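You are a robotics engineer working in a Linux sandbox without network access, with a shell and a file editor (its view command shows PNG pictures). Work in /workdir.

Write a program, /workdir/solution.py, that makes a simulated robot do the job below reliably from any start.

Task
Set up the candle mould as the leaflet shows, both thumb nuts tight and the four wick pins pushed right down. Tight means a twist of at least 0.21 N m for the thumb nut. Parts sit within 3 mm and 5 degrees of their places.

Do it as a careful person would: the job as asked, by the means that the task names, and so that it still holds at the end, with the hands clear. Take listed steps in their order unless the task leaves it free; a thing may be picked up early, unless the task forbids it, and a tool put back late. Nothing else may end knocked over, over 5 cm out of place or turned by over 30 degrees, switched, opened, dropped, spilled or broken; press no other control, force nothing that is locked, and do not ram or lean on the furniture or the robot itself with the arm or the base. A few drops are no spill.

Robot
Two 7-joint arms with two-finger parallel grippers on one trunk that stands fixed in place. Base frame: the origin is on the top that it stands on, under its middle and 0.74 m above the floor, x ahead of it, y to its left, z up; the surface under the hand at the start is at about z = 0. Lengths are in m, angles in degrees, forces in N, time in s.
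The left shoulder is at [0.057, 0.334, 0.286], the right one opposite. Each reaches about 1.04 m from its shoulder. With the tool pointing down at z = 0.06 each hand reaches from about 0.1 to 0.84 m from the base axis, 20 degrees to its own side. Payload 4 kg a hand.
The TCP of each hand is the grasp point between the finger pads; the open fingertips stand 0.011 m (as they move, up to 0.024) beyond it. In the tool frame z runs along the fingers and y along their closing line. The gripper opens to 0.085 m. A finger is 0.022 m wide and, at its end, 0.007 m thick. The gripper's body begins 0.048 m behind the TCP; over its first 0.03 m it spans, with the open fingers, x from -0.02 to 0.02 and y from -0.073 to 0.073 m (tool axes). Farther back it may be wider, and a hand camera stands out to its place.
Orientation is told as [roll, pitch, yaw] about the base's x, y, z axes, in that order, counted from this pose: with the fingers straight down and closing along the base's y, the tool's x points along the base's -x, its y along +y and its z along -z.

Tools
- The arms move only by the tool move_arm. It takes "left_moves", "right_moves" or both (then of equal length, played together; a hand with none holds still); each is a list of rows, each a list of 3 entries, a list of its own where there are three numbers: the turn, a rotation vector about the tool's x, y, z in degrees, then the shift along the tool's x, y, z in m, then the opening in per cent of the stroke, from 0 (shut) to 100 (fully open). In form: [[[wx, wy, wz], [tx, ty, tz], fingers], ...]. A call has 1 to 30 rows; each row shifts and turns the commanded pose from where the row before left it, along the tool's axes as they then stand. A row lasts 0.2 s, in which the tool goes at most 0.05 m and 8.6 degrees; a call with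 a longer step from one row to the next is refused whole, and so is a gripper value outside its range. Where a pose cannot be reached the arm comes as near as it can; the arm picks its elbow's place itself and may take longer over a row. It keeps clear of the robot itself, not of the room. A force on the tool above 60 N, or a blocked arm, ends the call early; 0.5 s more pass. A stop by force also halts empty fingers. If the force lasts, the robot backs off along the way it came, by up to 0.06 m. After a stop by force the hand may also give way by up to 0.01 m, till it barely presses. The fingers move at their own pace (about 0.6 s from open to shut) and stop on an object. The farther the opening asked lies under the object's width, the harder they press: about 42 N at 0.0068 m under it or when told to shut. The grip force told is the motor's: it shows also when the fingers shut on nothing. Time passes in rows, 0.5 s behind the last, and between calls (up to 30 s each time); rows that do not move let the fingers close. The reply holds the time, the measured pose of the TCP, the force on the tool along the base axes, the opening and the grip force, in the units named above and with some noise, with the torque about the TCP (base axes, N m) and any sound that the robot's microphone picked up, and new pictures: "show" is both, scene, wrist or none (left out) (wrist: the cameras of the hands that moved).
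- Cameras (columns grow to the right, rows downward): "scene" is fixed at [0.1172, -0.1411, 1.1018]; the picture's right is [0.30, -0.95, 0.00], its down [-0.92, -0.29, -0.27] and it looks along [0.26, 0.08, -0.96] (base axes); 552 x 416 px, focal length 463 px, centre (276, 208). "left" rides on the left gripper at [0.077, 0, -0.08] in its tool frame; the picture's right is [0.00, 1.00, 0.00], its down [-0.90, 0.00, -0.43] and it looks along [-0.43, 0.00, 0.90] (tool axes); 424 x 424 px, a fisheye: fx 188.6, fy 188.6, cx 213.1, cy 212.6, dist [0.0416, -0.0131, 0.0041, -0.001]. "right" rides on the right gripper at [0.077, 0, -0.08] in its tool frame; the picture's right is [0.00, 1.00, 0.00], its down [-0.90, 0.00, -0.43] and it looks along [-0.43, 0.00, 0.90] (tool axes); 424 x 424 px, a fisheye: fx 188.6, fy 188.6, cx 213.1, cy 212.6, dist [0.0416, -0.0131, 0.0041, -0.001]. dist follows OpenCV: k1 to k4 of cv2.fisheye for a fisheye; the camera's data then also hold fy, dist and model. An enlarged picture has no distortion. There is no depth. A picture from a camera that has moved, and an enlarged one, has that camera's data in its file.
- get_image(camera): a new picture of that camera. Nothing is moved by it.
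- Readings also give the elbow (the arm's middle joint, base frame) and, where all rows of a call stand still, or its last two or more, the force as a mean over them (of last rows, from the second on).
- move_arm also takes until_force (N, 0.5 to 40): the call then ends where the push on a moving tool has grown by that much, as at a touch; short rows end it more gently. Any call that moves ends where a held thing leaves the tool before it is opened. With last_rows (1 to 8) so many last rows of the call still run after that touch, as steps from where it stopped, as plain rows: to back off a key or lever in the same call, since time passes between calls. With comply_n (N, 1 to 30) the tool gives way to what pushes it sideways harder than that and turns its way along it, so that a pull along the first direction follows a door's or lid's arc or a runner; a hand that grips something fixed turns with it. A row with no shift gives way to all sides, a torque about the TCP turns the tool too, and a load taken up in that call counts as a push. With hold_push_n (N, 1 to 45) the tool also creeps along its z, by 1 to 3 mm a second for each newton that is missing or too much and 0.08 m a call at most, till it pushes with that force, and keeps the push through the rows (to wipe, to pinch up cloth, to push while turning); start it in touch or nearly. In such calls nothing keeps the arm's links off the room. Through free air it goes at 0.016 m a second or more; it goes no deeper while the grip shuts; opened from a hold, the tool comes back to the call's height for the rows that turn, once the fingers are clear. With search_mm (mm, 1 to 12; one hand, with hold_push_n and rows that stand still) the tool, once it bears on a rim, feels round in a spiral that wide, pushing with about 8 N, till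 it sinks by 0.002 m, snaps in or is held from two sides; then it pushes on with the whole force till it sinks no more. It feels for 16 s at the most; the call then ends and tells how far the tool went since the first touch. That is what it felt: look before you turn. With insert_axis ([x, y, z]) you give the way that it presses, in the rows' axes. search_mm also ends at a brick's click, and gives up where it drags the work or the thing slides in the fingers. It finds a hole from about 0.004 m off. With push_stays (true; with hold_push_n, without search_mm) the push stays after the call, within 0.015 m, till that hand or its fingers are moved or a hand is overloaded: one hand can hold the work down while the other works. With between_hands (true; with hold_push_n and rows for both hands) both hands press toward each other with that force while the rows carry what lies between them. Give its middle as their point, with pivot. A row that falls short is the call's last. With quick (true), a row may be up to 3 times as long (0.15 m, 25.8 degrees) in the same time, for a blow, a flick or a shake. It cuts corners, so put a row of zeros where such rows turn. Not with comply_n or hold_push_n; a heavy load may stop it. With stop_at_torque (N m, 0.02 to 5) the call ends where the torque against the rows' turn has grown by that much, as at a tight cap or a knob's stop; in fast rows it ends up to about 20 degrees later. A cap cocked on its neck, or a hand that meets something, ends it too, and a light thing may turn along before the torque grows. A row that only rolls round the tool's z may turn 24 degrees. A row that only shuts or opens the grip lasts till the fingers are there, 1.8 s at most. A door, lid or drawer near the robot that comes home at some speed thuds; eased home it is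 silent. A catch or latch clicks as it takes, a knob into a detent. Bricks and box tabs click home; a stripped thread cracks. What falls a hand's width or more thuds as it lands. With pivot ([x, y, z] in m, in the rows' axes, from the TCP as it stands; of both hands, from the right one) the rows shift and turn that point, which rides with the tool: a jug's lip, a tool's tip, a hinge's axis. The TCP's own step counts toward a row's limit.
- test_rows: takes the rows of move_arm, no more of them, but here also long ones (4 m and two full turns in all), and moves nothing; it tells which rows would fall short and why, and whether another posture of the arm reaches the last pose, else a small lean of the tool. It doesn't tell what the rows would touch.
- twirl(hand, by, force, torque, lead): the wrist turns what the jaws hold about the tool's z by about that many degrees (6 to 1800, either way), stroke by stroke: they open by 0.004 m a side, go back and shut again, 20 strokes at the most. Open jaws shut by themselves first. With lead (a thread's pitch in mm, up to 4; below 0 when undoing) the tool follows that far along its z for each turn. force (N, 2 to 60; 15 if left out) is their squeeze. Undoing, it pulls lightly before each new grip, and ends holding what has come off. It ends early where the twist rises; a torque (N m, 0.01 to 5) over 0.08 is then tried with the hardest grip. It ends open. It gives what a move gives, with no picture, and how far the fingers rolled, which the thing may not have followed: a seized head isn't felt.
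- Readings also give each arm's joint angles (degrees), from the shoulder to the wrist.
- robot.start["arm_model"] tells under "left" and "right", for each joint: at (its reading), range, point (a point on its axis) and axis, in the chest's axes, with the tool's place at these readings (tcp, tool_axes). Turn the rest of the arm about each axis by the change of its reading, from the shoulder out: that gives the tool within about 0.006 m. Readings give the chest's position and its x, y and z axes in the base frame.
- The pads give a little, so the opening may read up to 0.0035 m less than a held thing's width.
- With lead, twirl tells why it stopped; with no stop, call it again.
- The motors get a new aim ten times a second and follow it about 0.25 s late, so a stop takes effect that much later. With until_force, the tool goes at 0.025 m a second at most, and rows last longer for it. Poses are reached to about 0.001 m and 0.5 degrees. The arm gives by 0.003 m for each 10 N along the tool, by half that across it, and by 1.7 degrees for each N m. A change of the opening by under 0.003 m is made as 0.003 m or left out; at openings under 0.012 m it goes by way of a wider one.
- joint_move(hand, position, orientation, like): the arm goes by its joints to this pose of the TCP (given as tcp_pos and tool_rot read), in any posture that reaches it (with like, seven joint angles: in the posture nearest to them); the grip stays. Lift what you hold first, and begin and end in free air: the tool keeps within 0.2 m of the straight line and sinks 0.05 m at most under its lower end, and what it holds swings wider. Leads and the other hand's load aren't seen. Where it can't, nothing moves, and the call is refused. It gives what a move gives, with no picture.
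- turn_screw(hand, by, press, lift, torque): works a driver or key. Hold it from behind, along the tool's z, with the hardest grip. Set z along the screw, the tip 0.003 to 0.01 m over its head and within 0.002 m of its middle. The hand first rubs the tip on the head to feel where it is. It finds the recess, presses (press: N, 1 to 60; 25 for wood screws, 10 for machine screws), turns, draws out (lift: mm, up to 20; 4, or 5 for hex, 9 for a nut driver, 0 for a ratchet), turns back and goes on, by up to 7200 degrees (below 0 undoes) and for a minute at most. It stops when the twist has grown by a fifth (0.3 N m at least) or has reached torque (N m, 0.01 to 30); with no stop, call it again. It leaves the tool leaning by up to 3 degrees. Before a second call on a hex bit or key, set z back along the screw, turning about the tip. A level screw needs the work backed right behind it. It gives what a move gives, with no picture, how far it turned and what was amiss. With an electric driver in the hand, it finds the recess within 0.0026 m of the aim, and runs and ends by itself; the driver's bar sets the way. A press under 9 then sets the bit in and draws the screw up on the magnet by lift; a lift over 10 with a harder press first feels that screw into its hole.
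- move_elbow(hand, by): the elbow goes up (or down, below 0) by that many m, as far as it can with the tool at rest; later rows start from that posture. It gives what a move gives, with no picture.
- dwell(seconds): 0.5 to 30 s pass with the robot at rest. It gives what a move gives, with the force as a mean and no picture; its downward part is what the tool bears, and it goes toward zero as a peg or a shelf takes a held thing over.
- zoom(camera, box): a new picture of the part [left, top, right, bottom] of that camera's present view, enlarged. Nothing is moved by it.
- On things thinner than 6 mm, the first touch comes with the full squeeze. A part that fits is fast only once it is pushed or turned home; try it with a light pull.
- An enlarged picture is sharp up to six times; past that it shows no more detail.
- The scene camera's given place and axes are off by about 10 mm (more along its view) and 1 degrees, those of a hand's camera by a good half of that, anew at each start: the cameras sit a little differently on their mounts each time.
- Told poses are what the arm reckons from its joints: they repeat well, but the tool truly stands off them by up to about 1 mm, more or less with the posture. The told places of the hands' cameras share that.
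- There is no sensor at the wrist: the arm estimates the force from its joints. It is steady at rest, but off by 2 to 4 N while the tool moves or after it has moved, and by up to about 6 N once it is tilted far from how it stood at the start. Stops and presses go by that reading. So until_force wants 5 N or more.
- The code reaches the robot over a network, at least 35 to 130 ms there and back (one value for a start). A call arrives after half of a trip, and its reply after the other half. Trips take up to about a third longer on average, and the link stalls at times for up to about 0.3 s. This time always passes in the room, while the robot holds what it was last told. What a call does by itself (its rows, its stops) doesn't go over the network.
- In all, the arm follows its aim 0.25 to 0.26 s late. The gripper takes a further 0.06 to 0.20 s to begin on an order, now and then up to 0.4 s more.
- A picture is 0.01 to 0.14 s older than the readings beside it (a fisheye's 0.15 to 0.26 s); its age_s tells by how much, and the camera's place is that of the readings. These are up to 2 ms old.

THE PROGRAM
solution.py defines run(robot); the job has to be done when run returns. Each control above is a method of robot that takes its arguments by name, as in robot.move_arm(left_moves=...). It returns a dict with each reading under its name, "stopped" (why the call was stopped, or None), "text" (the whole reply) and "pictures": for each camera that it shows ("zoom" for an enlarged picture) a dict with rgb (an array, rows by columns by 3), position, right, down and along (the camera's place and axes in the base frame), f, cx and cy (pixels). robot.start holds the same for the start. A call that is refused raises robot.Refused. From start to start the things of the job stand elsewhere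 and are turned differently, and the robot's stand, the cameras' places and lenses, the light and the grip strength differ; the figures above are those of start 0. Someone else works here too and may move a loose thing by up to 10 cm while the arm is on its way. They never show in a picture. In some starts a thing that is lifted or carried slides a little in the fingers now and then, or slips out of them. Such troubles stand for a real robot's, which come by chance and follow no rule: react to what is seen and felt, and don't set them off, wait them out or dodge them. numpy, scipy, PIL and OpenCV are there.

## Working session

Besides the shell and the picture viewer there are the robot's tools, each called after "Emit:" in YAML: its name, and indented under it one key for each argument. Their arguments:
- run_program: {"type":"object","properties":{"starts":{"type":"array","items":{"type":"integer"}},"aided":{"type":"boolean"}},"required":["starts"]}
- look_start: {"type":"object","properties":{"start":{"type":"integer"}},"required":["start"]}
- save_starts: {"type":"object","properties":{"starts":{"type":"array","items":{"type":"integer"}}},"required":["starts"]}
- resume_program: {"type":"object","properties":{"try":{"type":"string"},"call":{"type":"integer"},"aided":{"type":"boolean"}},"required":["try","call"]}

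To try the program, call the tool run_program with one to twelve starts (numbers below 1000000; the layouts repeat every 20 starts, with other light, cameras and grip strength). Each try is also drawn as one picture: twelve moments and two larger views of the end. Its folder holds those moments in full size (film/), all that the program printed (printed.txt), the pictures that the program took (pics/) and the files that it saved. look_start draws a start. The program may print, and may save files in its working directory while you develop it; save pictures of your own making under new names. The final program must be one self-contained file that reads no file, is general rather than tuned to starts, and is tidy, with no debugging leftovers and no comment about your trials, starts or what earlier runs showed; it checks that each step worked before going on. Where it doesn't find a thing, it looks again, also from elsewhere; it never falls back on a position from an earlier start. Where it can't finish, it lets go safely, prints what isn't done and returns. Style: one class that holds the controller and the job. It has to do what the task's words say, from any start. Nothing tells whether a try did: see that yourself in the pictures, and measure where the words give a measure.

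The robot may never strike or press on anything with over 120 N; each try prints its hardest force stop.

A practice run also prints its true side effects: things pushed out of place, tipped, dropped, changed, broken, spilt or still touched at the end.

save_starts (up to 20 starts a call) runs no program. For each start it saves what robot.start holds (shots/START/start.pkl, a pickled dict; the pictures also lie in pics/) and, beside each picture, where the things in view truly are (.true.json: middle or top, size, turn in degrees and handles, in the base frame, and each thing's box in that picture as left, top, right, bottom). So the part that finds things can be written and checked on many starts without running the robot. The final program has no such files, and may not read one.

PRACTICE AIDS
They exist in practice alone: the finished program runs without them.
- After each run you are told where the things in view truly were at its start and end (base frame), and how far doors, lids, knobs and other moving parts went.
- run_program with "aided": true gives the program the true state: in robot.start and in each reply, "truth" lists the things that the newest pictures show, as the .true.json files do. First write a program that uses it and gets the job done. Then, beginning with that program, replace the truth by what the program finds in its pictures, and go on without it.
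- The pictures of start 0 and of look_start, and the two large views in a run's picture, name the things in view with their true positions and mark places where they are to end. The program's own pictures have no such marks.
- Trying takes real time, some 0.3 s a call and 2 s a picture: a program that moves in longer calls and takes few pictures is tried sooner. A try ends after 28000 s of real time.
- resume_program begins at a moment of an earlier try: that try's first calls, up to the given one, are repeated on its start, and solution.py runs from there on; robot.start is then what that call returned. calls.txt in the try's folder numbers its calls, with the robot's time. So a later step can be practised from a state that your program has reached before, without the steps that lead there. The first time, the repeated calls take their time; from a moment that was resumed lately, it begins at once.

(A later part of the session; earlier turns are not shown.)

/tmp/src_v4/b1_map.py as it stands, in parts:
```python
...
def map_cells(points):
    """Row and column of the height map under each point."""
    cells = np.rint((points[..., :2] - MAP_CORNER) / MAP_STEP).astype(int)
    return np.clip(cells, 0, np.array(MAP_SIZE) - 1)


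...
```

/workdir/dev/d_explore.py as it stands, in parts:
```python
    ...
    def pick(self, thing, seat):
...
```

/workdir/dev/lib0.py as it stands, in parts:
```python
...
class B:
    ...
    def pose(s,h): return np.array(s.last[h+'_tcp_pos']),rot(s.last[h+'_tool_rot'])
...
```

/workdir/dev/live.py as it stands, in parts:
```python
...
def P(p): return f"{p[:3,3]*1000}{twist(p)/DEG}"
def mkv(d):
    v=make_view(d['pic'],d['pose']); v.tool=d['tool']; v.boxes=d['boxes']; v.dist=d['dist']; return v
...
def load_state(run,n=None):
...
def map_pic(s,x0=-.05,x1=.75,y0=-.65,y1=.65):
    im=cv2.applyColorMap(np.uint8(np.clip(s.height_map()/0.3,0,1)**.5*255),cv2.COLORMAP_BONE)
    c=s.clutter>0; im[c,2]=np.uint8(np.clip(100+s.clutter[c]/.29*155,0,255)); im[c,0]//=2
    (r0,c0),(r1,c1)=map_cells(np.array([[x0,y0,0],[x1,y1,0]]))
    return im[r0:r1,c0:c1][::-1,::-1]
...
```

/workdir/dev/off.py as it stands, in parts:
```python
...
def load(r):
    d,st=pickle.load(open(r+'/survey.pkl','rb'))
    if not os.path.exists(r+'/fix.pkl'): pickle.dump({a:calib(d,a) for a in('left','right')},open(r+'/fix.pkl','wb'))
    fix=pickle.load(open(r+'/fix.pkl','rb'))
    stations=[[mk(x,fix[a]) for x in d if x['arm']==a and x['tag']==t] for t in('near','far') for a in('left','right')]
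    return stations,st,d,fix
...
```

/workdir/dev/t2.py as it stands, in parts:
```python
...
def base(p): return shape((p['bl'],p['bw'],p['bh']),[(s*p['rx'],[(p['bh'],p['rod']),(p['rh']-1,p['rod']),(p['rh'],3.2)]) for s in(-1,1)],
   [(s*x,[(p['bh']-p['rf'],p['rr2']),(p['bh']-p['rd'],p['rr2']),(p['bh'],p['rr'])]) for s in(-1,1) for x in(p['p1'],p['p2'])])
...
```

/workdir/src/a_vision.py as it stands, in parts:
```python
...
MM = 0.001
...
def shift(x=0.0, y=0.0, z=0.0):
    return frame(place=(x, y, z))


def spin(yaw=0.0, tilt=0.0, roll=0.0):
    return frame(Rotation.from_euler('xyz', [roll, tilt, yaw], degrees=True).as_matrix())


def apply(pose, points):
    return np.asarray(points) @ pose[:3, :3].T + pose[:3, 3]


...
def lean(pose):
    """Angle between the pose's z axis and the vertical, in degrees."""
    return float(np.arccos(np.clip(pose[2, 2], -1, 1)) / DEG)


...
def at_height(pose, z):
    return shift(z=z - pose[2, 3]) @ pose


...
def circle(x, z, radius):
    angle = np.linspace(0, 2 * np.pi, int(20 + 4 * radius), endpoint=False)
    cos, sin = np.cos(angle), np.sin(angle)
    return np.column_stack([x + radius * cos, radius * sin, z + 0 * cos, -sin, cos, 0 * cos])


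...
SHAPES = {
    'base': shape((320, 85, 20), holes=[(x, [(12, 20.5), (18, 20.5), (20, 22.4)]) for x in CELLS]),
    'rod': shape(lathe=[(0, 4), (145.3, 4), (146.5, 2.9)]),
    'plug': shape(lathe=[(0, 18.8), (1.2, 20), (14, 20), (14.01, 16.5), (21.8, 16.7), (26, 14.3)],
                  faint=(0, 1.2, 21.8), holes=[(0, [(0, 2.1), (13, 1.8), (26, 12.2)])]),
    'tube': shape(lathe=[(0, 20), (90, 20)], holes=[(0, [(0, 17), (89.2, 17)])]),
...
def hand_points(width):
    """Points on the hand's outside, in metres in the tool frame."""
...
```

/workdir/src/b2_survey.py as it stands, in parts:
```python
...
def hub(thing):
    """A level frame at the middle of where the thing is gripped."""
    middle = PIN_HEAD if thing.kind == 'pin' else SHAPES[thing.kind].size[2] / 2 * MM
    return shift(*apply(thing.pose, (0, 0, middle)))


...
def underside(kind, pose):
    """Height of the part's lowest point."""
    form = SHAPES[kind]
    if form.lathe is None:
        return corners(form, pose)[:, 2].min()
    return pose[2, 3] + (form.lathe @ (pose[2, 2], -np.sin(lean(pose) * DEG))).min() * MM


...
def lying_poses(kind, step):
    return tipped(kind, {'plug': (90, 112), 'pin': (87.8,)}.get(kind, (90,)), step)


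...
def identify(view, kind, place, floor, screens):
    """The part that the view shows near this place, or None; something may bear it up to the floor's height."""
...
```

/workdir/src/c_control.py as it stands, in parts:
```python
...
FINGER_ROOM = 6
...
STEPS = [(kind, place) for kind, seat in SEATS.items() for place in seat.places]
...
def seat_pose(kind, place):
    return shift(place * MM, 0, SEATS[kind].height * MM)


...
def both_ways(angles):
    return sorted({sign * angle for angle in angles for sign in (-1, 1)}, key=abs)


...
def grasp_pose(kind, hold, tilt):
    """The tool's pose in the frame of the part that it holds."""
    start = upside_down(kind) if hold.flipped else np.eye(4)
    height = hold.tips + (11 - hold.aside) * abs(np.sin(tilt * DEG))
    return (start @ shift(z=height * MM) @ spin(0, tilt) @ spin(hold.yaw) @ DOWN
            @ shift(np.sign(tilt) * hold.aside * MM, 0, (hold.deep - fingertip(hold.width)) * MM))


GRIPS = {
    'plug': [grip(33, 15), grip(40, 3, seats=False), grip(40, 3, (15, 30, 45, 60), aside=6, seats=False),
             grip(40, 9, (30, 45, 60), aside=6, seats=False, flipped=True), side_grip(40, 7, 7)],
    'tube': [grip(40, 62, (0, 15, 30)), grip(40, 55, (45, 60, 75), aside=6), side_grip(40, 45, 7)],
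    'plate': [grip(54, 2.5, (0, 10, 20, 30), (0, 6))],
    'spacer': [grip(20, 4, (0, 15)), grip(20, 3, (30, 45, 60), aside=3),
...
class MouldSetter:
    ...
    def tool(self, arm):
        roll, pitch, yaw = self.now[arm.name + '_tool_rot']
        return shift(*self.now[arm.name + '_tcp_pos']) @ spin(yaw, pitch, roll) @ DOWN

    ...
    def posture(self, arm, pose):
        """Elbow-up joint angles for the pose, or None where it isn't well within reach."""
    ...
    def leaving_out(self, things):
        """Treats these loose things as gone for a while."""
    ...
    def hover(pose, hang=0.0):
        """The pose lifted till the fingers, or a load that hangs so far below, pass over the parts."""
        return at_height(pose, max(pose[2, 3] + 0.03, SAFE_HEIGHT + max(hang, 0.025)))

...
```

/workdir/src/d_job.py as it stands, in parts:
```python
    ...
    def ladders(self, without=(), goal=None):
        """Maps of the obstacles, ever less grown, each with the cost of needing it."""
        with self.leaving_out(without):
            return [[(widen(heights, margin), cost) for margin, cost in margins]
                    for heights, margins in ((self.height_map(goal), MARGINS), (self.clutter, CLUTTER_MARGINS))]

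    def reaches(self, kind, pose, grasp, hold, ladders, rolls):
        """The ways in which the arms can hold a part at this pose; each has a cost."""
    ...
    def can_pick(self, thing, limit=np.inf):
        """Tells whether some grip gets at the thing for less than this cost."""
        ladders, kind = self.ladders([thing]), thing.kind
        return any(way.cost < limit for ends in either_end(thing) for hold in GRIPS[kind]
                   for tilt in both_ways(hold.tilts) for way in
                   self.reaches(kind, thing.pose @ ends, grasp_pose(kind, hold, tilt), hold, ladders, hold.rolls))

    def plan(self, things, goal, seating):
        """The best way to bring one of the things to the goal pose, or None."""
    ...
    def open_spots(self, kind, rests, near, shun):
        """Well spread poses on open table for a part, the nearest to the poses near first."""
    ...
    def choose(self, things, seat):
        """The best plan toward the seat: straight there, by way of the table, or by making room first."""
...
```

```bash
cd /workdir && cat dev/tail.py dev/x_drop.py dev/x_fast.py build.sh dev/mock.py dev/t20.py dev/live.py
```

```text
# ---- development only
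import pickle, time, traceback, sys, os
_count=[0]; _t0=time.time(); SAVE=True
_logf=[]
def log(*a):
    if not _logf: _logf.append(open('log.txt','w'))
    print(*a,file=_logf[0],flush=True)
np.set_printoptions(precision=1,suppress=True,linewidth=200)
def P(p): return f"{p[:3,3]*1000}{twist(p)/DEG}"
_truth={}
def _note(r):
    T=r.get('truth')
    if T is not None:
        _truth['last']=T
        for t in T:
            if 'nut' in t['name'] and not _truth.get('nut'): _truth['nut']=1; log('NUT',t)
def _logcall(control,kw,r):
    a=kw.get('hand') or ('left' if 'left_moves' in kw else 'right' if 'right_moves' in kw else None)
    if a:
        extra=[l for l in r['text'].split('\n') if not l.startswith(('left','right','chest','time_s','stopped','truth'))]
        opts=' '.join(f'{k[:5]}={v}' for k,v in kw.items() if k not in('left_moves','right_moves','hand','position','orientation','like'))
        log(f"      #{_count[0]} t{r['time_s']:.0f} {control[:5]} {a[0]} {opts} {np.array(r[a+'_tcp_pos'])*1000} {np.array(r[a+'_tool_rot'])} F{np.array(r[a+'_force'])} T{np.round(np.array(r[a+'_wrist_torque'])*100).astype(int)} w{r[a+'_width']*1000:.1f} g{r[a+'_gripper_force']:.0f}",(r['stopped'] or '').replace('the force on the tool changed by as much as was asked','TOUCH').split('; the commanded')[0][:130],*[e[:400] for e in extra])
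class _Spy:
    def __init__(s,r): s._r=r
    def __getattr__(s,k):
        f=getattr(s._r,k)
        if k in('start','Refused'): return f
        def g(**kw):
            if time.time()-_t0>MAXREAL[0]: raise SystemExit('real time is up')
            try: r=f(**kw)
            except Exception as e: log('      REFUSED',k,str(e)[:300]); raise
            _count[0]+=1; _note(r); _logcall(k,kw,r)
            if k in('zoom','get_image'):
                for p in r['pictures'].values(): _truth['pic']=p
            return r
        return g
MAXREAL=[9000]
_view=MouldSetter.view
def _v(self,*a,**k):
    v=_view(self,*a,**k); v.n=_count[0]; v.pic=_truth['pic']; return v
MouldSetter.view=_v
_chart=MouldSetter.chart; _mc=make_chart; _raw=[]
def make_chart(whole,tiles,limbs):
    _raw.append(([dict(pic=v.pic,pose=v.pose,tool=v.tool,boxes=v.boxes,dist=v.dist) for v in [whole]+tiles],limbs))
    if SAVE: pickle.dump(_raw[-1],open(f'chart{_count[0]:04d}.pkl','wb'))
    _raw.clear(); return _mc(whole,tiles,limbs)
_measure=measure; _quiet=[0]
def _pack(views): return [dict(pic=v.pic,pose=v.pose,tool=v.tool,boxes=v.boxes,dist=v.dist) for v in views]
def _kind(f): return [k for k in SHAPES if SHAPES[k] is f][0]
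def _draw(views,parts,screens,name):
    ims=[]
    for v in views:
        im=((v.rgb[:,:,::-1]/255.)**.7*255).astype(np.uint8).copy()
        s=parts and sight(v,parts,parts[0][1],screens)
        if s and len(s.points):
            uv,n,_=edge_pixels(s,np.eye(4)); off,w=find_edges(v,uv,n,2.)
            for u,o,ww in zip(uv,off,w): cv2.circle(im,tuple(int(a) for a in u*16),8,(0,255,0) if ww>0 and abs(o)<1.3 else (0,0,255),-1,cv2.LINE_AA,4)
        ims.append(im)
    cv2.imwrite(name,np.hstack(ims))
def measure(views,parts,pivot,sigmas,spans=None,screens=()):
    r=_measure(views,parts,pivot,sigmas,spans,screens)
    if not _quiet[0]:
        who=sys._getframe(1).f_code.co_name
        log(f"    fit {who} {_kind(parts[0][0])} #{views[0].n} {P(inv(pivot)@r.pose)} m{r.match:.2f} n{r.count}")
        if SAVE and _truth.get('drawn')!=views[0].n:
            _truth['drawn']=views[0].n
            _draw(views,[(f,r.pose@p) for f,p in parts],screens,f'f{views[0].n:04d}.jpg')
            if r.match<.7 or who=='inspect': pickle.dump((_pack(views),[(_kind(f),p) for f,p in parts],pivot,r.pose,[(_kind(f),p) for f,p in screens]),open(f'f{views[0].n:04d}.pkl','wb'))
    return r
_identify=identify
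def identify(view,kind,place,floor,screens):
    views=[view]
    _quiet[0]+=1; t=time.process_time()
    try: b=_identify(view,kind,place,floor,screens)
    finally: _quiet[0]-=1
    log(f'    identify {kind} #{views[0].n} at {place*1000} floor {floor*1000:.0f} cpu {time.process_time()-t:.0f}',b and f'{hub(b)[:3,3]*1000} lean {lean(b.pose):.0f} askew {b.askew} m{b.match:.2f} n{b.count}')
    _draw(views,b and [(SHAPES[kind],b.pose)],screens,f'i{views[0].n:04d}.jpg')
    pickle.dump((_pack(views),kind,place,[(_kind(f),p) for f,p in screens],_truth.get('last'),floor),open(f'i{views[0].n:04d}.pkl','wb'))
    return b
def _wrap(name,show=None,quiet=False):
    f=getattr(MouldSetter,name)
    def g(self,*a,**k):
        t=time.process_time(); _quiet[0]+=quiet
        try: r=f(self,*a,**k)
        except Exception as e:
            log(f'!! {name}: {type(e).__name__} {e}' if type(e) is RuntimeError else traceback.format_exc()); raise
        finally: _quiet[0]-=quiet
        if show:
            try: log(f'  {name} {time.process_time()-t:.0f}s',show(self,r,*a))
            except Exception: log(traceback.format_exc())
        return r
    setattr(MouldSetter,name,g)
def _state(s):
    d={k:v for k,v in s.__dict__.items() if k not in('robot','now','arms','failed')}
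    d.update(clutter=s.clutter.astype(np.float16),arms=[(a.mount,a.parked,a.opening,a.held) for a in s.arms],now={k:v for k,v in s.now.items() if k not in('pictures','truth')})
    pickle.dump(d,open(f'state{_count[0]:04d}.pkl','wb'))
def _plan(p): return p and f"{p.arm.name} cost {p.cost:.1f} pick {p.pick.cost:.1f} put {p.put.cost:.1f} w{p.hold.width} tilt {p.tilt} {p.thing.kind} at {p.thing.pose[:3,3]*1000} lean {lean(p.thing.pose):.0f}"+(f" SPOT {p.spot[:2,3]*1000} lean {lean(p.spot):.0f}" if p.spot is not None else '')
def _things(s): return ' '.join(f"{t.kind[:3]}{hub(t)[:2,3]*1000}{getattr(t,'evidence',0):.2f}"+'*'*t.askew for t in s.loose)
_wrap('take_stock',lambda s,r,c:f"{len(c)} charts base {s.base is not None and P(s.base)} "+_things(s))
_wrap('first_look',lambda s,r:P(s.bench))
_wrap('calibrate',lambda s,r,a:f'{r} {P(a.mount)}')
_wrap('choose',lambda s,r,*a:_plan(r))
for _n in ('fetch','aim','press','tighten','take','go_over','set_down','survey','locate_base','persist','travel','withdraw'): _wrap(_n)
_wrap('seek',lambda s,r,k,near:f'{k} {near[:3,3]*1000} missing {k!="base" and s.missing(k)}')
_wrap('suspects',lambda s,r,c,k,a:f'{k} {a} '+' '.join(str(np.rint(p[:2]*1000).astype(int)) for p in r[:10]))
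_wrap('look_ahead',lambda s,r:'')
_wrap('twirl',lambda s,r,a,*b:f'{b} {r}')
_wrap('inspect',lambda s,r,a,k,seat:f'{k} {r is not None and P(inv(s.base@seat)@r)}')
_wrap('lower',lambda s,r,a,goal,d:a.held.kind+P(inv(goal)@s.tool(a)@a.held.in_hand))
_wrap('line_up',lambda s,r,a,goal,d:f'{a.held.kind} {s.offsets(a,goal).ravel()}')
_wrap('engage',lambda s,r,a,seat:f'{a.held.kind} nudge {P(inv(s.base@seat)@r)} at {s.offsets(a,r).ravel()}')
_wrap('find_base',lambda s,r,c:f'{r} {s.base is not None and P(s.base)}')
_wrap('install',lambda s,r,k,x:(_state(s),f'=========== {k} {x} done at call {_count[0]}, t {s.now["time_s"]:.0f}, real {time.time()-_t0:.0f} cpu {time.process_time():.0f}')[1])
def _hush(f):
    def g(*a,**k):
        _quiet[0]+=1
        try: return f(*a,**k)
        finally: _quiet[0]-=1
    return g
confirm=_hush(confirm); find_furniture=_hush(find_furniture)
_sv=MouldSetter.survey
def _survey(s,*a):
    r=_sv(s,*a); _state(s); return r
MouldSetter.survey=_survey
_sk=MouldSetter.seek; MAXSEEK=[6]
def _seek(s,*a):
    _truth['sk']=_truth.get('sk',0)+1; _state(s); log('  SEEK',a[0],a[1][:3,3]*1000)
    if _truth['sk']>MAXSEEK[0]: raise SystemExit('too many seeks')
    return _sk(s,*a)
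MouldSetter.seek=_seek
def restore(robot,f):
    s=MouldSetter.__new__(MouldSetter); d=pickle.load(open(f,'rb')); st=pickle.load(open(os.path.dirname(f)+'/start.pkl','rb'))
    class R: start=st
    s.__init__(R); s.robot=_Spy(robot); d.pop('now'); s.now.update(robot.start)
    for a,x in zip(s.arms,d.pop('arms')): a.mount,a.parked,a.opening,a.held=x
    s.__dict__.update(d); s.clutter=s.clutter.astype(np.float32); _count[0]=int(f[-8:-4]); pickle.dump(st,open('start.pkl','wb')); return s
def job(s): s.work()
def run(robot):
    pickle.dump({k:v for k,v in robot.start.items()},open('start.pkl','wb'))
    s=MouldSetter(_Spy(robot))
    try: job(s)
    except BaseException: log(traceback.format_exc()); print(traceback.format_exc()[-400:])
    import resource
    print('built',len(s.built),'MB',resource.getrusage(resource.RUSAGE_SELF).ru_maxrss//1024); _state(s)
START=int(os.getcwd().split('start')[-1])
DROPS={136:{'plug':(1,4),'tube':(2,)},138:{'plug':(2,),'spacer':(1,),'nut':(1,),'pin':(2,)},149:{'plug':(1,3),'pin':(1,)},146:{'tube':(1,),'spacer':(2,),'nut':(2,),'bar':(2,)}}.get(START,{})
if DROPS: MouldSetter.tighten=lambda s,a,seat: None; MAXSEEK[0]=10
_fetch=MouldSetter.fetch; _n={}; _rng=np.random.default_rng(START)
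def _drop(s,plan):
    _fetch(s,plan); k=plan.thing.kind; _n[k]=_n.get(k,0)+1; a=plan.arm
    if _n[k] in DROPS.get(k,()):
        j0=s.joints(a); j1=plan.put.joints
        for f in (.5,.35,.2,0):
            p=s.forward(a,j0+(j1-j0)*f)[0]
            if abs(apply(inv(s.base),p[:3,3])[1])>.14 and s.posture(a,p) is not None: break
        if f: s.travel(a,p)
        way=s.tool(a)[:3,:3].T@unit((s.forward(a,j0+(j1-j0)*(f+.05))[0][:3,3]-p[:3,3])*(1,1,0))*.015
        s.call('move_arm',**{a.name+'_moves':[[[0,0,0],way.tolist(),0 if i<1 else min(100,(a.held.width+12)/.85)] for i in range(4)]}); a.opening=a.held.width+12
        s.call('dwell',seconds=3); log('DROPPED',k,s.tool(a)[:3,3]*1000)
        a.held=None; s.lost.append((k,s.tool(a)))
        r=s.robot.get_image(camera='scene'); log('TRUTH',[(t['name'],t.get('centre'),t.get('foot_top_z')) for t in r['truth'] if k in t['name']])
        raise Trouble('dropped on purpose')
MouldSetter.fetch=_drop
MouldSetter.tighten=lambda s,a,seat: None
#!/bin/sh
cat src/*.py "$@" > solution.py && python -c "import ast;ast.parse(open('solution.py').read())"
# kinematic mock: exercises the job's code paths (no vision). python dev/mock.py run seed p_fail
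exec(open('/workdir/dev/t20.py').read().split("if __name__")[0])
import copy,collections
run,seed,PF=sys.argv[1],int(sys.argv[2]),float(sys.argv[3]); rng=np.random.default_rng(seed)
s=cached(run); world=copy.deepcopy(s.loose); cnt=collections.Counter()
class Robot:
    class Refused(Exception): pass
    def set(r,a,pose,joints=None):
        r.pose[a.name]=pose; j=joints if joints is not None else s.posture(a,pose)
        out={a.name+'_tcp_pos':pose[:3,3].tolist(),a.name+'_tool_rot':Rotation.from_matrix((pose@DOWN)[:3,:3]).as_euler('xyz',degrees=True).tolist(),'stopped':None,'text':''}
        if j is not None: out[a.name+'_joint angles']=np.degrees(j).tolist()
        return out
    def slip(r,a,out):
        if a.held and rng.random()<PF/3:
            t=a.held; out['stopped']='the held thing left the tool'; out[a.name+'_width']=0.
            rests=lying_poses(t.kind,37)[:6]+[np.eye(4)]*3+[upside_down(t.kind)]*3*(t.kind in('plug','nut')) if t.kind not in LONG else [spin(80)]
            if t.kind=='pin': rests=rests[:6]
            spots=s.open_spots(t.kind,[rests[rng.integers(len(rests))]],(s.tool(a),),()); p=spots[rng.integers(4)]
            print('SLIP',t.kind,p[:2,3]*1000,lean(p)); fallen.append(Bag(kind=t.kind,pose=p,askew=False))
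        return out
    def move_arm(r,**k):
        a=s.arms['right_moves' in k]; pose=s.tool(a); rows=k[a.name+'_moves']; assert 0<len(rows)<=30
        for w,t,f in rows:
            assert norm(w)<8.6 and norm(t)<=.05 and 0<=f<=100,(w,t,f); pose=pose@frame(turn(np.radians(w)),t)
        if s.placed and a.held and 'until_force' in k and rng.random()<PF*2: pose=shift(z=.008)@pose
        if 'hold_push_n' in k: pose=at_height(pose,.197)
        out=r.set(a,pose); w=f*.85
        if f==0: w=a.held.width if a.held else sys._getframe(4).f_locals['hold'].width if sys._getframe(4).f_code.co_name=='close_in' else 0
        out[a.name+'_width']=w*MM; return out
    def joint_move(r,hand,position,orientation,like):
        if rng.random()<PF/3: raise r.Refused('x')
        a=s.arms[hand=='right']; ro,p,y=orientation
        return r.slip(a,r.set(a,shift(*position)@spin(y,p,ro)@DOWN,np.radians(like)))
    def dwell(r,seconds): return dict(stopped=None)
    def twirl(r,hand,by,**k):
        r.n=getattr(r,'n',0)+1
        return {'stopped':None,'text':'rose to the torque asked for'*(r.n%4!=1),'fingers rolled':3 if r.n%4==0 else 300,hand+'_width':.044}
fallen=[]; R=Robot(); R.pose={}; s.robot=R
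for a in s.arms: s.now.update(R.set(a,s.home(a)))
def measure(views,parts,pivot,sigmas,spans=None,screens=()):
    who=sys._getframe(1).f_code.co_name; cnt[who]+=1; assert len(sigmas)==6
    if who=='inspect' and parts[0][0] is SHAPES['nut']: pivot=shift(z=-.006)@pivot
    return Bag(pose=pivot,match=.1 if rng.random()<PF/3 else .9,count=200)
def view(a,box=None):
    assert box is None or (min(box)>=0 and max(box)<=424),box
s.view=view
s.chart=lambda a: Bag(whole=Bag(tool=s.tool(a)))
def identify(view,kind,place,floor,screens):
    cnt['identify']+=1
    for t in list(fallen):
        if t.kind==kind and norm(hub(t)[:2,3]-place[:2])<.03: fallen.remove(t); t.askew=False; return t
def find_things(charts,kind,count,known=()):
    out=[t for t in fallen if t.kind==kind]; [fallen.remove(t) for t in out]; return out
def suspects(charts,kind,anywhere):
    if not [t for t in fallen if t.kind==kind]:
        print('  re-add',kind); fallen.append(copy.deepcopy(next(t for t in world if t.kind==kind and all(apart(t.pose,u.pose)>.01 for u in s.loose))))
    return [hub(t)[:3,3] for t in fallen if t.kind==kind]
fm=s.find_missing
def find_missing(charts,kind): suspects(charts,kind,0); fm(charts,kind)
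s.suspects=suspects; s.find_missing=find_missing; s.find_base=lambda c:True; s.survey=lambda:None
import traceback
ch=s.choose
def choose(*a):
    t=time.process_time(); p=ch(*a); print(tag(p),f'lean {lean(p.thing.pose):.0f}'*(lean(p.thing.pose)>5),f'[{time.process_time()-t:.0f}s]'*(time.process_time()-t>10),end='',flush=True); return p
s.choose=choose
for n in ('install','seek','look_ahead'):
    def g(*a,f=getattr(s,n)):
        try: return f(*a)
        except Trouble as e: print('\n!!',a[:2],e); raise
        except Exception: traceback.print_exc(); raise
    setattr(s,n,g)
s.work(); print('\nbuilt',len(s.built),dict(cnt))
# offline survey + plan on recorded charts: python dev/t20.py run...
exec(open('/workdir/dev/live.py').read())
def survey(run):
    d0=f'/workdir/runs/{run}/'; st=pickle.load(open(d0+'start.pkl','rb'))
    class R: start=st
    s=MouldSetter(R); first=int(sorted(glob.glob(d0+'state*'))[0][-8:-4])
    fs=[f for f in sorted(glob.glob(d0+'chart*')) if int(f[-8:-4])<=first]
    C=[load_chart(f) for f in fs[:2]]
    for kind, behind in (('bar', 0.0), ('base', 0.1)):
        t=find_things(C, kind, 1)
        if t: thing=t[0]; s.bench = shift(*thing.pose[:2, 3]) @ spin(heading(thing.pose) % 180 - 90) @ shift(behind); s.wall = s.bench @ shift(x=0.17); break
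    ok=False
    for f in fs[2:]:
        C.append(load_chart(f))
        if len(C)>=4 and (s.base is not None or s.find_base(C)):
            s.take_stock(C); miss=[k for k in SEATS if s.missing(k)]
            if not miss: ok=True; break
            if len(C)>4: print('  missing',miss,[(k,[np.rint(p[:2]*1000).astype(int).tolist() for p in s.suspects(C,k,True)[:5]]) for k in miss if k not in LONG])
    T=[Bag(kind=NAMES[t['name']],pose=shift(*t['centre'])) for t in st['truth'] if t['name'] in NAMES]
    err=' '.join(f"{t.kind[:3]}{min([apart(t.pose,u.pose) for u in T if u.kind==t.kind]+[.999])*1000:.0f}" for t in s.loose)
    print(run,len(C),len(fs),ok,'wall',round(heading(s.wall),1),'leaflet',s.leaflet is not None and (round(heading(s.leaflet),1),s.leaflet[:2,3]*1000),err,flush=True)
    return s
def cached(run):
    f=f'/tmp/sv_{run}.pkl'
    if not os.path.exists(f):
        s=survey(run); pickle.dump({k:v for k,v in s.__dict__.items() if k not in('robot',)},open(f,'wb'))
    s=MouldSetter.__new__(MouldSetter); s.__dict__.update(pickle.load(open(f,'rb'))); return s
def tag(p): return f" {'T'*(p.spot is not None)}{p.arm.name[0]}{p.cost:.0f}"+(f"/{p.tilt}" if p.tilt else '')+(f"{p.thing.kind}{hub(p.thing)[:2,3]*1000}" if p.cost>14 or p.spot is not None else '')
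def simulate(s,first=0):
    J={a.name:s.posture(a,s.home(a)) for a in s.arms}; s.joints=lambda a:J[a.name]; out=['']
    s.width=lambda a:a.opening
    def go(a,pose):
        o=s.arms[a is s.arms[0]]
        if not o.parked:
            aside = frame(s.bench[:3, :3]) @ shift(y=0.26 * o.side) @ spin(180); g=at_height(shift(*o.points[1]) @ aside @ DOWN, 0.42)
            go1(o,g); o.parked=True
        go1(a,pose); a.parked=False
    def go1(a,pose):
        s.tool=lambda a:s.forward(a,J[a.name])[0]
        try: r=s.route(a,pose,False); out[0]+='+'*(len(r)-1)
        except Trouble as e: out[0]+=f' NOWAY({a.name} {s.tool(a)[:3,3]*1000}->{pose[:3,3]*1000})'
        j=s.posture(a,pose)
        if j is not None: J[a.name]=j
    def fetch(p):
        out[0]+=tag(p); a=p.arm; a.opening=p.hold.width+12; go(a,s.hover(p.pick.tool)); J[a.name]=p.pick.joints
        t=p.thing; t.in_hand=inv(p.grasp); a.held=t; a.plan=p; a.opening=p.hold.width; s.loose=[x for x in s.loose if x is not t]
    def set_down(a,spot):
        t=a.held; tool=s.holding(a,spot); go(a,s.hover(tool,tool[2,3]-underside(t.kind,spot))); t.pose=spot; a.held=None; s.loose.append(t)
    s.fetch=fetch; s.set_down=set_down; last=None
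    for kind,x in STEPS[first:]:
        if kind!=last: out[0]+=' | '+kind[:3]; last=kind
        if (kind,x)==('tube',CELLS[0]): out[0]+='('; s.look_ahead(); out[0]+=')'
        try:
            a=s.take(kind,s.base@seat_pose(kind,x)); go(a,a.plan.put.above); a.held=None
        except Trouble as e:
            out[0]+=f' NONE({e})'
            for t in [t for t in s.loose if t.kind==kind][:1]: out[0]+=f'{t.pose[:2,3]*1000}'; s.loose=[u for u in s.loose if u is not t]
        s.built.append((kind,x))
    return out[0]
if __name__=='__main__':
    for run in sys.argv[1:]:
        s=cached(run); t=time.process_time(); print(run[-3:],simulate(s),f'{time.process_time()-t:.0f}s',flush=True)
import os,pickle,glob,time,sys
exec(''.join(open('/workdir/src/'+f).read() for f in sorted(os.listdir('/workdir/src'))))
np.set_printoptions(precision=1,suppress=True,linewidth=200)
NAMES={'silicone plug':'plug','mould tube':'tube','wick pin':'pin','pouring plate':'plate','pin guide bar':'bar','spacer':'spacer','mould base':'base','thumb nut':'nut'}
def P(p): return f"{p[:3,3]*1000}{twist(p)/DEG}"
def mkv(d):
    v=make_view(d['pic'],d['pose']); v.tool=d['tool']; v.boxes=d['boxes']; v.dist=d['dist']; return v
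def load_chart(f):
    vs,limbs=pickle.load(open(f,'rb')); vs=[mkv(d) for d in vs]; return make_chart(vs[0],vs[1:],limbs)
def chart_pic(ch):
    l=ch.colours
    return np.uint8(np.clip(np.dstack([l['light']+2*l['blue'],l['light']+l['yellow'],l['light']+2*l['red']+l['yellow']])*90+128,0,255)*(0.3+0.7*ch.seen[...,None]))[::-1,::-1]
def load_state(run,n=None):
    d0=f'/workdir/runs/{run}/'; fs=sorted(glob.glob(d0+'state*.pkl')); f=fs[-1] if n is None else d0+f'state{n:04d}.pkl'
    d=pickle.load(open(f,'rb')); st=pickle.load(open(d0+'start.pkl','rb'))
    class R: start=st
    s=MouldSetter(R)
    old='placed' not in d
    for a,x in zip(s.arms,d.pop('arms')):
        a.parked,a.opening,a.held=x[1:4]
        if not old: a.mount=x[0]
    s.now.update(d.pop('now',{}))
    for t in d['loose']: t.askew=getattr(t,'askew',False)
    s.__dict__.update(d); s.clutter=s.clutter.astype(np.float32); return s
def map_pic(s,x0=-.05,x1=.75,y0=-.65,y1=.65):
    im=cv2.applyColorMap(np.uint8(np.clip(s.height_map()/0.3,0,1)**.5*255),cv2.COLORMAP_BONE)
    c=s.clutter>0; im[c,2]=np.uint8(np.clip(100+s.clutter[c]/.29*155,0,255)); im[c,0]//=2
    (r0,c0),(r1,c1)=map_cells(np.array([[x0,y0,0],[x1,y1,0]]))
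    return im[r0:r1,c0:c1][::-1,::-1]
def crop(im,x0=-.05,x1=.75,y0=-.65,y1=.65):
    (r0,c0),(r1,c1)=map_cells(np.array([[x0,y0,0],[x1,y1,0]])); return im[::-1,::-1][r0:r1,c0:c1][::-1,::-1]
```

```bash
cd /workdir && python - <<'E'
import re
p='dev/x_drop.py'; s=open(p).read()
s=s.replace("s.lost.append((k,s.tool(a)))","s.lost.append((k,at_height(s.tool(a),.012)))")
open(p,'w').write(s)
p='dev/mock.py'; s=open(p).read()
s=s.replace("""    assert box is None or (min(box)>=0 and max(box)<=424),box
""","""    assert box is None or (min(box)>=0 and max(box)<=424),box
    return Bag(pose=s.tool(a)@a.mount,tool=s.tool(a))
def pin_swing(view,head): return rng.normal()*1.0
""")
s=s.replace("fallen.remove(t); t.askew=False; return t","fallen.remove(t); t.askew=rng.random()<.3; return t")
open(p,'w').write(s)
E
ls /tmp/sv_* ; ls runs | tail -25; (timeout 550 python dev/mock.py 018_start132 1 0.25 > /tmp/m1.txt 2>&1 &) ; timeout 550 python dev/t25.py old runs/019*/i*.pkl 2>&1 | tail -50; cat /tmp/m1.txt
```

```text
/tmp/sv_017_start120.pkl
/tmp/sv_018_start132.pkl
/tmp/sv_018_start133.pkl
/tmp/sv_018_start136.pkl
/tmp/sv_018_start138.pkl
/tmp/sv_018_start139.pkl
/tmp/sv_018_start146.pkl
/tmp/sv_018_start149.pkl
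017_start125
017_start126
017_start127
017_start128
017_start129
017_start130
017_start131
018_start132
018_start133
018_start134
018_start135
018_start136
018_start138
018_start139
018_start146
018_start149
019_start132
019_start133
019_start135
019_start136
019_start137
019_start138
019_start139
019_start146
019_start149
019_start136/i0164.pkl plug TRUE [158.  98.  13.] -> err 1 lean 0 askew False m0.91 n291 12s
019_start136/i0217.pkl plug TRUE [80. 38. 13.] -> err 1 lean 0 askew False m0.93 n319 10s
019_start136/i0433.pkl plug TRUE [492. 142.  19.] -> err 0 lean 112 askew False m0.81 n104 9s
019_start136/i0614.pkl tube TRUE [436. 331.  20.] -> err 1 lean 90 askew False m0.75 n119 3s
019_start136/i0720.pkl tube TRUE [355. -21.  71.] -> None 3s
019_start136/i0927.pkl tube TRUE [436. 331.  20.] -> None 6s
019_start136/i0959.pkl tube TRUE [436. 331.  20.] -> err 0 lean 90 askew False m0.85 n184 3s
019_start137/i0181.pkl plug TRUE [583. 327.  13.] -> err 1 lean 0 askew False m0.81 n247 11s
019_start138/i0142.pkl plug TRUE [146.  -4.  19.] -> err 0 lean 112 askew False m0.91 n115 9s
019_start138/i0735.pkl pin TRUE [416. -69.  41.] -> None 11s
019_start138/i0759.pkl pin TRUE [ 441. -220.   84.] [ 441. -259.   84.] -> None 8s
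019_start138/i0763.pkl pin TRUE [ 441. -220.   84.] [ 441. -259.   84.] -> None 11s
019_start138/i0781.pkl pin TRUE [416. -69.  41.] -> None 12s
019_start138/i0807.pkl pin TRUE [357. -32.  97.] [355.  58. 149.] -> None 11s
019_start138/i0828.pkl pin TRUE [357. -32.  97.] [416. -69.  41.] -> None 10s
019_start138/i0836.pkl pin TRUE [ 441. -220.   84.] [ 441. -259.   84.] -> None 11s
019_start138/i0840.pkl pin TRUE [ 441. -220.   84.] [ 441. -259.   84.] -> None 12s
019_start138/i0858.pkl pin TRUE [357. -32.  97.] [416. -69.  41.] [355.  58. 149.] -> err 34 lean 85 askew True m0.74 n112 12s
019_start139/i0078.pkl pin TRUE [ 589. -248.   84.] [ 617. -276.   84.] -> err 2 lean 1 askew False m0.90 n58 5s
019_start139/i0082.pkl pin TRUE [ 589. -248.   84.] [ 617. -276.   84.] [ 644. -303.   84.] [ 672. -331.   84.] -> err 1 lean 1 askew False m0.84 n74 5s
019_start139/i0344.pkl tube TRUE [331. 256.  20.] -> err 1 lean 90 askew False m0.83 n146 2s
019_start139/i0428.pkl tube TRUE [268. 310.  20.] -> err 1 lean 90 askew False m0.87 n127 2s
019_start146/i0109.pkl plug TRUE [577. 488.  13.] -> err 1 lean 0 askew False m0.87 n280 7s
019_start146/i0300.pkl tube TRUE [142. 290.  20.] -> err 1 lean 90 askew False m0.72 n163 7s
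019_start146/i0452.pkl tube TRUE [142. 290.  20.] -> err 1 lean 90 askew False m0.83 n142 3s
019_start149/i0115.pkl plug TRUE [464. 522.  13.] -> err 1 lean 180 askew False m1.00 n94 9s
019_start149/i0187.pkl plug TRUE [294. 571.  13.] -> err 1 lean 0 askew False m0.91 n282 9s
019_start149/i0797.pkl pin TRUE [476. 235.   5.] -> None 13s
019_start149/i0825.pkl pin TRUE [441.  69.  84.] [441.  30.  84.] -> None 10s
019_start149/i0829.pkl pin TRUE [441.  30.  84.] [441.  -9.  84.] -> None 10s
019_start149/i0836.pkl pin TRUE [366. 340. 149.] -> None 4s
019_start149/i0860.pkl pin TRUE [476. 235.   5.] -> None 11s
019_start149/i0864.pkl pin TRUE [476. 235.   5.] [366. 340. 149.] -> None 13s
019_start149/i0922.pkl pin TRUE [366. 340. 149.] -> None 10s
019_start149/i0957.pkl pin TRUE [366. 340. 149.] -> None 10s
019_start149/i0961.pkl pin TRUE [476. 235.   5.] -> None 10s
019_start149/i1010.pkl pin TRUE [476. 235.   5.] [366. 340. 149.] -> None 13s
019_start149/i1024.pkl pin TRUE [441.  69.  84.] [441.  30.  84.] -> None 13s
019_start149/i1201.pkl pin TRUE [476. 235.   5.] -> None 10s
019_start149/i1223.pkl pin TRUE [368. 310.  97.] [366. 371.  97.] [366. 340. 149.] -> None 10s
019_start149/i1277.pkl pin TRUE [476. 235.   5.] [369. 250.  97.] -> None 14s
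019_start149/i1297.pkl pin TRUE [476. 235.   5.] [369. 250.  97.] [368. 310.  97.] [366. 340. 149.] -> err 1 lean 88 askew False m0.62 n101 13s
 l5   l0   l1  
!! ('plug', 30) the plug is not where it was
  re-add plug
 l0  
!! ('plug', 30) the mould is not where it was
 r7  
!! ('plug', 90) the plug is not where it was
  re-add plug
 l6  SLIP plug [555.6 211. ] 179.99957833866435

!! ('plug', 90) the plug has slipped out
 l0   l1  
!! ('tube', -30) the tube is not where it was
  re-add tube
 r1   l2  
!! ('tube', 30) the tube is not where it was
  re-add tube
 r1  
!! ('tube', 30) the mould is not where it was

!! ('tube', 30) the mould is not where it was
SLIP tube [ 159.5 -431.4] 90.00025715719497

!! ('tube', 30) the tube has slipped out
  re-add tube

!! ('tube', 30) no tube is to be seen
  re-add tube
 l0  
!! ('tube', 30) the tube is not where it was
  re-add tube
 l2  
!! ('tube', 90) no tube is to be seen
 l1   l6/-10   r1   l5/-15   l1  
!! ('bar', 0) the mould is not where it was
 l2   Tl9/15nut[ 298.  -328.5]   l0   r1   r0   r1   r1  
built 18 {'locate': 49, 'look_in_hand': 99, 'locate_base': 31, 'inspect': 27, 'identify': 16, 'triangulate': 18}
```

```bash
cd /workdir && cat > dev/t26.py <<'E'
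exec(open('/workdir/dev/t20.py').read().split("if __name__")[0])
def tryit(s,kind,x):
    seat=s.base@seat_pose(kind,x)
    for k in range(4):
        things=[t for t in s.loose if t.kind==kind and getattr(t,'test',0)]
        t0=time.process_time()
        try: p=s.choose(things,seat)
        except Trouble as e: print('   ',e,f'{time.process_time()-t0:.0f}s'); return
        print('   ',p.arm.name,f'cost {p.cost:.1f} pick {p.pick.cost:.1f} w{p.hold.width} tips {p.hold.tips} tilt {p.tilt} yaw {p.hold.yaw}',p.thing.kind,p.spot is not None and (p.spot[:3,3]*1000,round(lean(p.spot))),f'{time.process_time()-t0:.0f}s',flush=True)
        if p.spot is None: return
        p.thing.pose=p.spot@p.put.turned
def lay(kind,pose,xy):
    t=Bag(kind=kind,pose=pose,askew=False,test=1); t.pose=shift(*(np.array(xy)*MM-hub(t)[:2,3]))@pose; return t
if sys.argv[1]=='a':
    s=load_state('019_start139'); print(len(s.built),[(t.kind,hub(t)[:3,3]*1000,lean(t.pose)) for t in s.loose if t.kind=='spacer'])
    for t in s.loose:
        if t.kind=='spacer' and lean(t.pose)>20: t.test=1
    for a in s.arms: a.held=None
    tryit(s,'spacer',137.5)
    s=load_state('019_start149'); print(len(s.built),[(t.kind,hub(t)[:3,3]*1000,lean(t.pose)) for t in s.loose])
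    pk=pickle.load(open('runs/019_start149/i1297.pkl','rb')); v=mkv(pk[0][0]); th=identify(v,'pin',pk[2],pk[5],[(SHAPES[k],p) for k,p in pk[3]]); th.test=1; print(hub(th)[:3,3]*1000,th.pose[:3,3]*1000)
    s.loose=[th]; tryit(s,'pin',90)
else:
    s=load_state('019_start138'); print(len(s.built),P(s.base),[(t.kind,hub(t)[:3,3]*1000,lean(t.pose)) for t in s.loose])
    pk=pickle.load(open('runs/019_start138/i0858.pkl','rb')); print([t for t in pk[4] if 'pin' in t['name'] and 'wick' in t['name']])
    v=mkv(pk[0][0]); th=identify(v,'pin',pk[2],pk[5],[(SHAPES[k],p) for k,p in pk[3]]); th.test=1; print(hub(th)[:3,3]*1000,th.pose[:3,3]*1000)
    s.loose=[th]; tryit(s,'pin',90)
E
(timeout 500 python dev/t26.py b > /tmp/b.txt 2>&1 &); timeout 500 python dev/t26.py a; sleep 20; cat /tmp/b.txt
```

```text
10 [('spacer', array([ 294.4, -126.3,   10. ]), 89.9820283868601)]
    left cost 85.7 pick 37.0 w20 tips -1 tilt 90 yaw 90 spacer (array([340.3, 159.9,  10. ]), 90) 68s
    right cost 14.3 pick 0.0 w20 tips 3 tilt -60 yaw 0 spacer False 13s
17 [('pin', array([430.9, 285.3,   7.2]), 87.80045918828993)]
[430.9 285.3   7.2] [527.1 176.3   1.6]
    no pin can be reached 19s
17 [354.4  57.4   0.1][ 0.   0.  91.4] [('pin', array([391.6,  -7.6,  14.4]), 84.68169312409907)]
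[{'name': 'wick pin', 'centre': [0.357, -0.032, 0.097], 'size': [0.014, 0.014, 0.155], 'yaw': -68.0, 'tilt': 0, 'foot_top_z': [0.019, 0.174]}, {'name': 'wick pin', 'centre': [0.416, -0.069, 0.041], 'size': [0.014, 0.014, 0.155], 'yaw': 179.0, 'tilt': 100, 'foot_top_z': [0.017, 0.064]}, {'name': 'wick pin', 'centre': [0.441, -0.22, 0.084], 'size': [0.014, 0.014, 0.155], 'yaw': -90.0, 'tilt': 1, 'foot_top_z': [0.006, 0.161]}, {'name': 'wick pin', 'centre': [0.441, -0.259, 0.084], 'size': [0.014, 0.014, 0.155], 'yaw': -90.0, 'tilt': 1, 'foot_top_z': [0.006, 0.161]}]
[391.6  -7.5  14.7] [ 425.7 -148.4    2.2]
    no pin can be reached 2s
```

```bash
cd /workdir && cat > dev/t27.py <<'E'
exec(open('/workdir/dev/t20.py').read().split("if __name__")[0])
ims=[]
for run,pts in (('019_start149',[(431,285),(527,176)]),('019_start138',[(400,5),(432,-143)]),('019_start139',[(294,-126),(294,-126)])):
    s=load_state(run); s.loose=[t for t in s.loose if t.kind not in('pin',)]
    im=map_pic(s,0.1,0.7,-.5,.6).copy()
    px=[(int((600-y)/2),int((700-x)/2)) for x,y in pts]
    cv2.line(im,px[0],px[1],(0,255,0),1); cv2.circle(im,px[0],4,(0,255,0),-1)
    ims.append(im)
cv2.imwrite('v/a.png',cv2.resize(np.vstack(ims),None,fx=1.3,fy=1.3))
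E
python dev/t27.py; ls runs/019_start149/*.png runs/019_start149/film | head
```

```text
runs/019_start149/film.png

runs/019_start149/film:
00_0s.png
01_65s.png
02_138s.png
03_250s.png
04_376s.png
05_627s.png
06_896s.png
```

View /workdir/v/a.png

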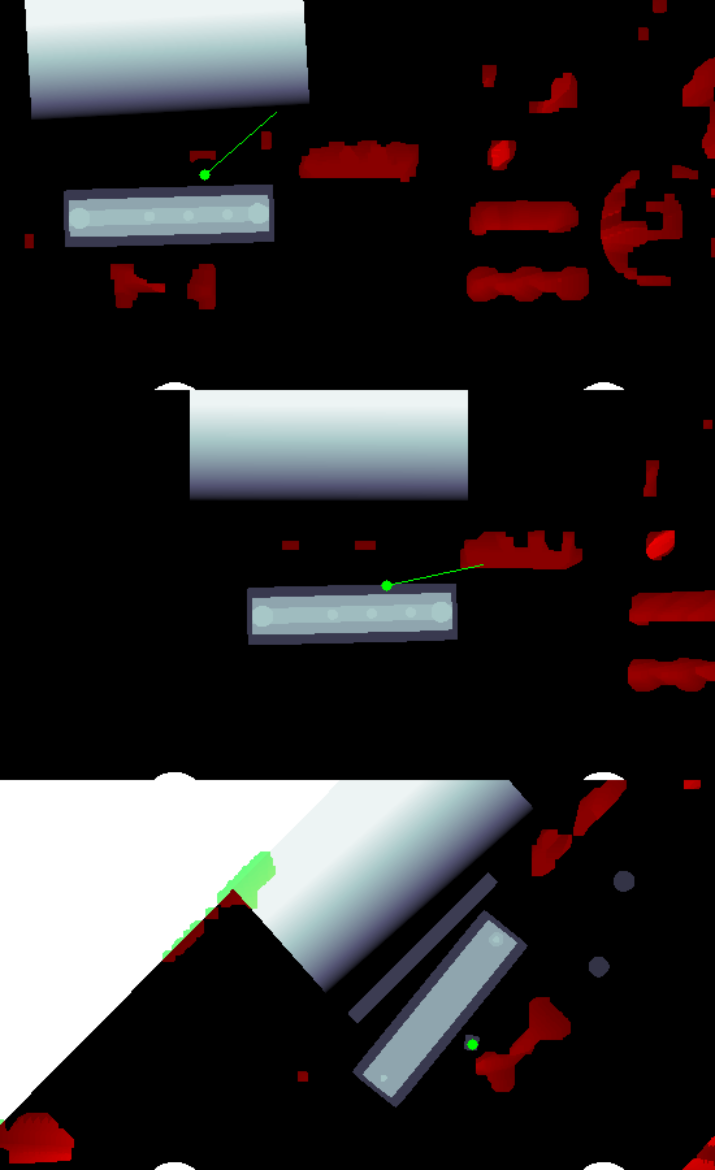

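```bash
cd /workdir && cat > dev/t28.py <<'E'
exec(open('/workdir/dev/t26.py').read().split("if sys.argv[1]")[0])
s=load_state('019_start149'); print(s.built[-3:])
th=lay('pin',spin(np.degrees(np.arctan2(285.3-176.3,430.9-527.1)))@lying_poses('pin',360)[0],(430.9,285.3)); s.loose=[th]
print(th.pose[:3,3]*1000,s.can_pick(th))
lad=s.ladders([th])
for hold in GRIPS['pin']:
    for tilt in both_ways(hold.tilts):
        w=s.reaches('pin',th.pose,grasp_pose('pin',hold,tilt),hold,lad,hold.rolls); print(hold.width,hold.tips,tilt,sorted((round(x.cost),x.arm.name[0]) for x in w))
seat=s.base@seat_pose('pin',90); lad=s.ladders([th],seat)
for hold in GRIPS['pin'][:2]:
    for tilt in both_ways(hold.tilts):
        w=s.reaches('pin',seat,grasp_pose('pin',hold,tilt),hold,lad,hold.rolls); print('put',hold.width,hold.tips,tilt,sorted((round(x.cost),x.arm.name[0]) for x in w)[:12])
lying=[pose for pose in lying_poses('pin', 90) if lean(pose) < 100]
for spot in s.open_spots('pin',lying,(seat,th.pose),()):
    with s.leaving_out([th]): on=s.plan([Bag(kind='pin',pose=spot)],seat,True)
    p=s.plan([th],spot,False)
    print(spot[:3,3]*1000,spot[:3,2],on and (on.arm.name,on.cost,on.pick.cost,on.tilt),p and p.cost)
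E
timeout 500 python dev/t28.py
```

```text
[('pin', -90), ('pin', -30), ('pin', 30)]
[527.1 176.3   1.6] True
14 138 0 []
14 138 -15 []
14 138 15 []
14 135 -60 []
14 135 60 []
14 135 75 []
14 135 -75 []
14 134 90 []
14 134 -90 []
3 99 90 []
3 99 -90 [(12, 'l')]
3 59 90 [(10, 'l')]
3 59 -90 [(5, 'l')]
3 24 90 [(29, 'l')]
3 24 -90 [(27, 'l')]
put 14 138 0 [(0, 'l'), (0, 'l'), (0, 'l'), (0, 'l'), (0, 'l'), (0, 'l'), (0, 'l'), (0, 'l'), (0, 'l'), (0, 'l'), (1, 'l'), (1, 'l')]
put 14 138 -15 [(0, 'l'), (0, 'l'), (0, 'l'), (0, 'l'), (0, 'l'), (0, 'l'), (0, 'l'), (0, 'l'), (0, 'l'), (1, 'l'), (1, 'l'), (1, 'l')]
put 14 138 15 [(0, 'l'), (0, 'l'), (0, 'l'), (0, 'l'), (0, 'l'), (0, 'l'), (0, 'l'), (0, 'l'), (0, 'l'), (1, 'l'), (1, 'l'), (1, 'l')]
put 14 135 -60 []
put 14 135 60 []
put 14 135 75 []
put 14 135 -75 []
[470.6 446.7   1.6] [-0.  1.  0.] None 24.74424943912043
[352.8 125.9   1.6] [-1. -0.  0.] None 25.720036405679497
[352.8 125.9   1.6] [ 0. -1.  0.] None 25.247972442157128
[389.8 566.2   1.6] [-0.  1.  0.] None 24.85405698041654
[389.8 566.2   1.6] [-1. -0.  0.] None 31.033660385060067
[232.3 205.1   1.6] [ 0. -1.  0.] None 25.27476762761175
[469.8 566.7   1.6] [-0.  1.  0.] None 24.819650046122952
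[191.5 324.8   1.6] [-0.  1.  0.] None None
[191.5 324.8   1.6] [ 0. -1.  0.] None None
[230.3 485.1   1.6] [-0.  1.  0.] None 24.910344419796342
[272.8 125.3   1.6] [-1. -0.  0.] None 24.787274173304652
[272.8 125.3   1.6] [ 0. -1.  0.] None 25.3012480886874
[353.4  45.9   1.6] [-1. -0.  0.] None 24.77424504899761
[192.3 204.8   1.6] [-0.  1.  0.] None None
```

```bash
cd /workdir && cat > dev/t28.py <<'E'
exec(open('/workdir/dev/t26.py').read().split("if sys.argv[1]")[0])
for run,x in (('019_start149',90),('019_start138',90),('019_start139',90)):
  s=load_state(run); s.loose=[]; s.built=STEPS[:17]
  seat=s.base@seat_pose('pin',x); lad=s.ladders([],seat); hold=GRIPS['pin'][1]
  opened = np.vstack([hand_points(hold.width), hand_points(hold.width + 2 * FINGER_ROOM)])
  print(run,seat[:3,3]*1000)
  for tilt in (-60,60,-45,45):
    g=grasp_pose('pin',hold,tilt); out=''
    for yaw in range(0,360,15):
        tool=seat@spin(yaw)@g; pts=apply(tool,opened); above=s.hover(tool,tool[2,3]-underside('pin',seat))
        gap=(pts[:,2]-lad[0][-1][0][tuple(map_cells(pts).T)]).min()*1000
        out+=f" {gap:.0f}"+''.join(a.name[0]*(s.posture(a,tool) is not None)+a.name[0].upper()*(s.posture(a,above) is not None) for a in s.arms)
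    print(tilt,out)
E
timeout 500 python dev/t28.py
```

```text
019_start149 [364.2 428.9  18.9]
-60  -27lLrR -3lLrR -8lLr -8l -3l -0l -0l -0 -9l -9l -4l -4l -4lL -4lL -4lL -9lL -9L -0L -51 -82rR -64rR -8LrR -6LR -12lLR
60  -4lL -4lL -4lL -9lL -9L -0L -53 -82rR -64rR -8LrR -6LR -3LR -6lLrR -3lLrR -8lLr -8l -3l -0l -0 -0 -9 -9 -4l -4l
-45  -0lLrR -0lLrR -0lLr -0lL -0l -0l -0l -0l -5l -5l -0l -0lL -0lL -0lL -0lL -5lL -5L -0L -0L -0r -0LrR -0LrR -0LrR -0lLrR
45  -0lL -0lL -0lL -5lL -5L -0L -0L -0Lr -0LrR -0LrR -0LrR -0lLrR -0lLrR -0lLrR -0lLr -0lL -0l -0l -0 -0 -5 -5 -0l -0lL
019_start138 [352.2 147.4  19.1]
-60  -31lrR -3lrR -6rR -8rR -3rR -0 -0l -0l -9l -9lL -4lL -4lL -4lL -4L -4L -61r -71rR -0rR -0LrR -0lLrR -0lLR -8lLR -6lL -12lLR
60  -4lL -4L -4L -59r -70rR -0rR -0LrR -0LrR -0lLR -8lLR -6lL -3lLR -6lrR -3lrR -6rR -8rR -3rR -0 -0l -0l -9l -9lL -4lL -4lL
-45  -0lLrR -0lrR -0lrR -0lrR -0lrR -0lr -0l -0l -5lL -5lL -0lL -0lL -0lL -0L -0Lr -5Lr -5LrR -0LrR -0LrR -0lLrR -0lLrR -0lLR -0lL -0lLrR
45  -0lL -0L -0Lr -5Lr -5LrR -0LrR -0LrR -0lLrR -0lLrR -0lLR -0lLR -0lLrR -0lLrR -0lrR -0lrR -0rR -0rR -0r -0l -0l -5lL -5lL -0lL -0lL
019_start139 [276.9 -21.2  18.7]
-60  -27rR -5rR -8lr -8lr -0lL -0lL -0lL -0lL -9lL -6Lr -4Lr -4Lr -4LrR -4L -635 -621 -6R -0lLR -56l -38l -3R -8R -6rR -12rR
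60  -4LrR -4L -636 -620 -6R -0lLR -56l -38l -3R -8R -6rR -3rR -6rR -3rR -8lr -8lr -0lL -0lL -0lL -0lL -9L -6Lr -4Lr -4Lr
-45  -0lrR -0lrR -0lrR -0lr -0lLr -0lLr -0lLr -0lLr -5lLr -2Lr -0Lr -0LrR -0LrR -0lLrR -542 -530rR -5lLR -0lLR -0lLR -0lR -0lR -0lrR -0lrR -0lrR
45  -0LrR -0lLrR -543 -528rR -5lLR -0lLR -0lLR -0lR -0lR -0lrR -0rR -0rR -0rR -0lrR -0lrR -0lr -0lLr -0lL -0lL -0lL -5lLr -2Lr -0Lr -0LrR
```

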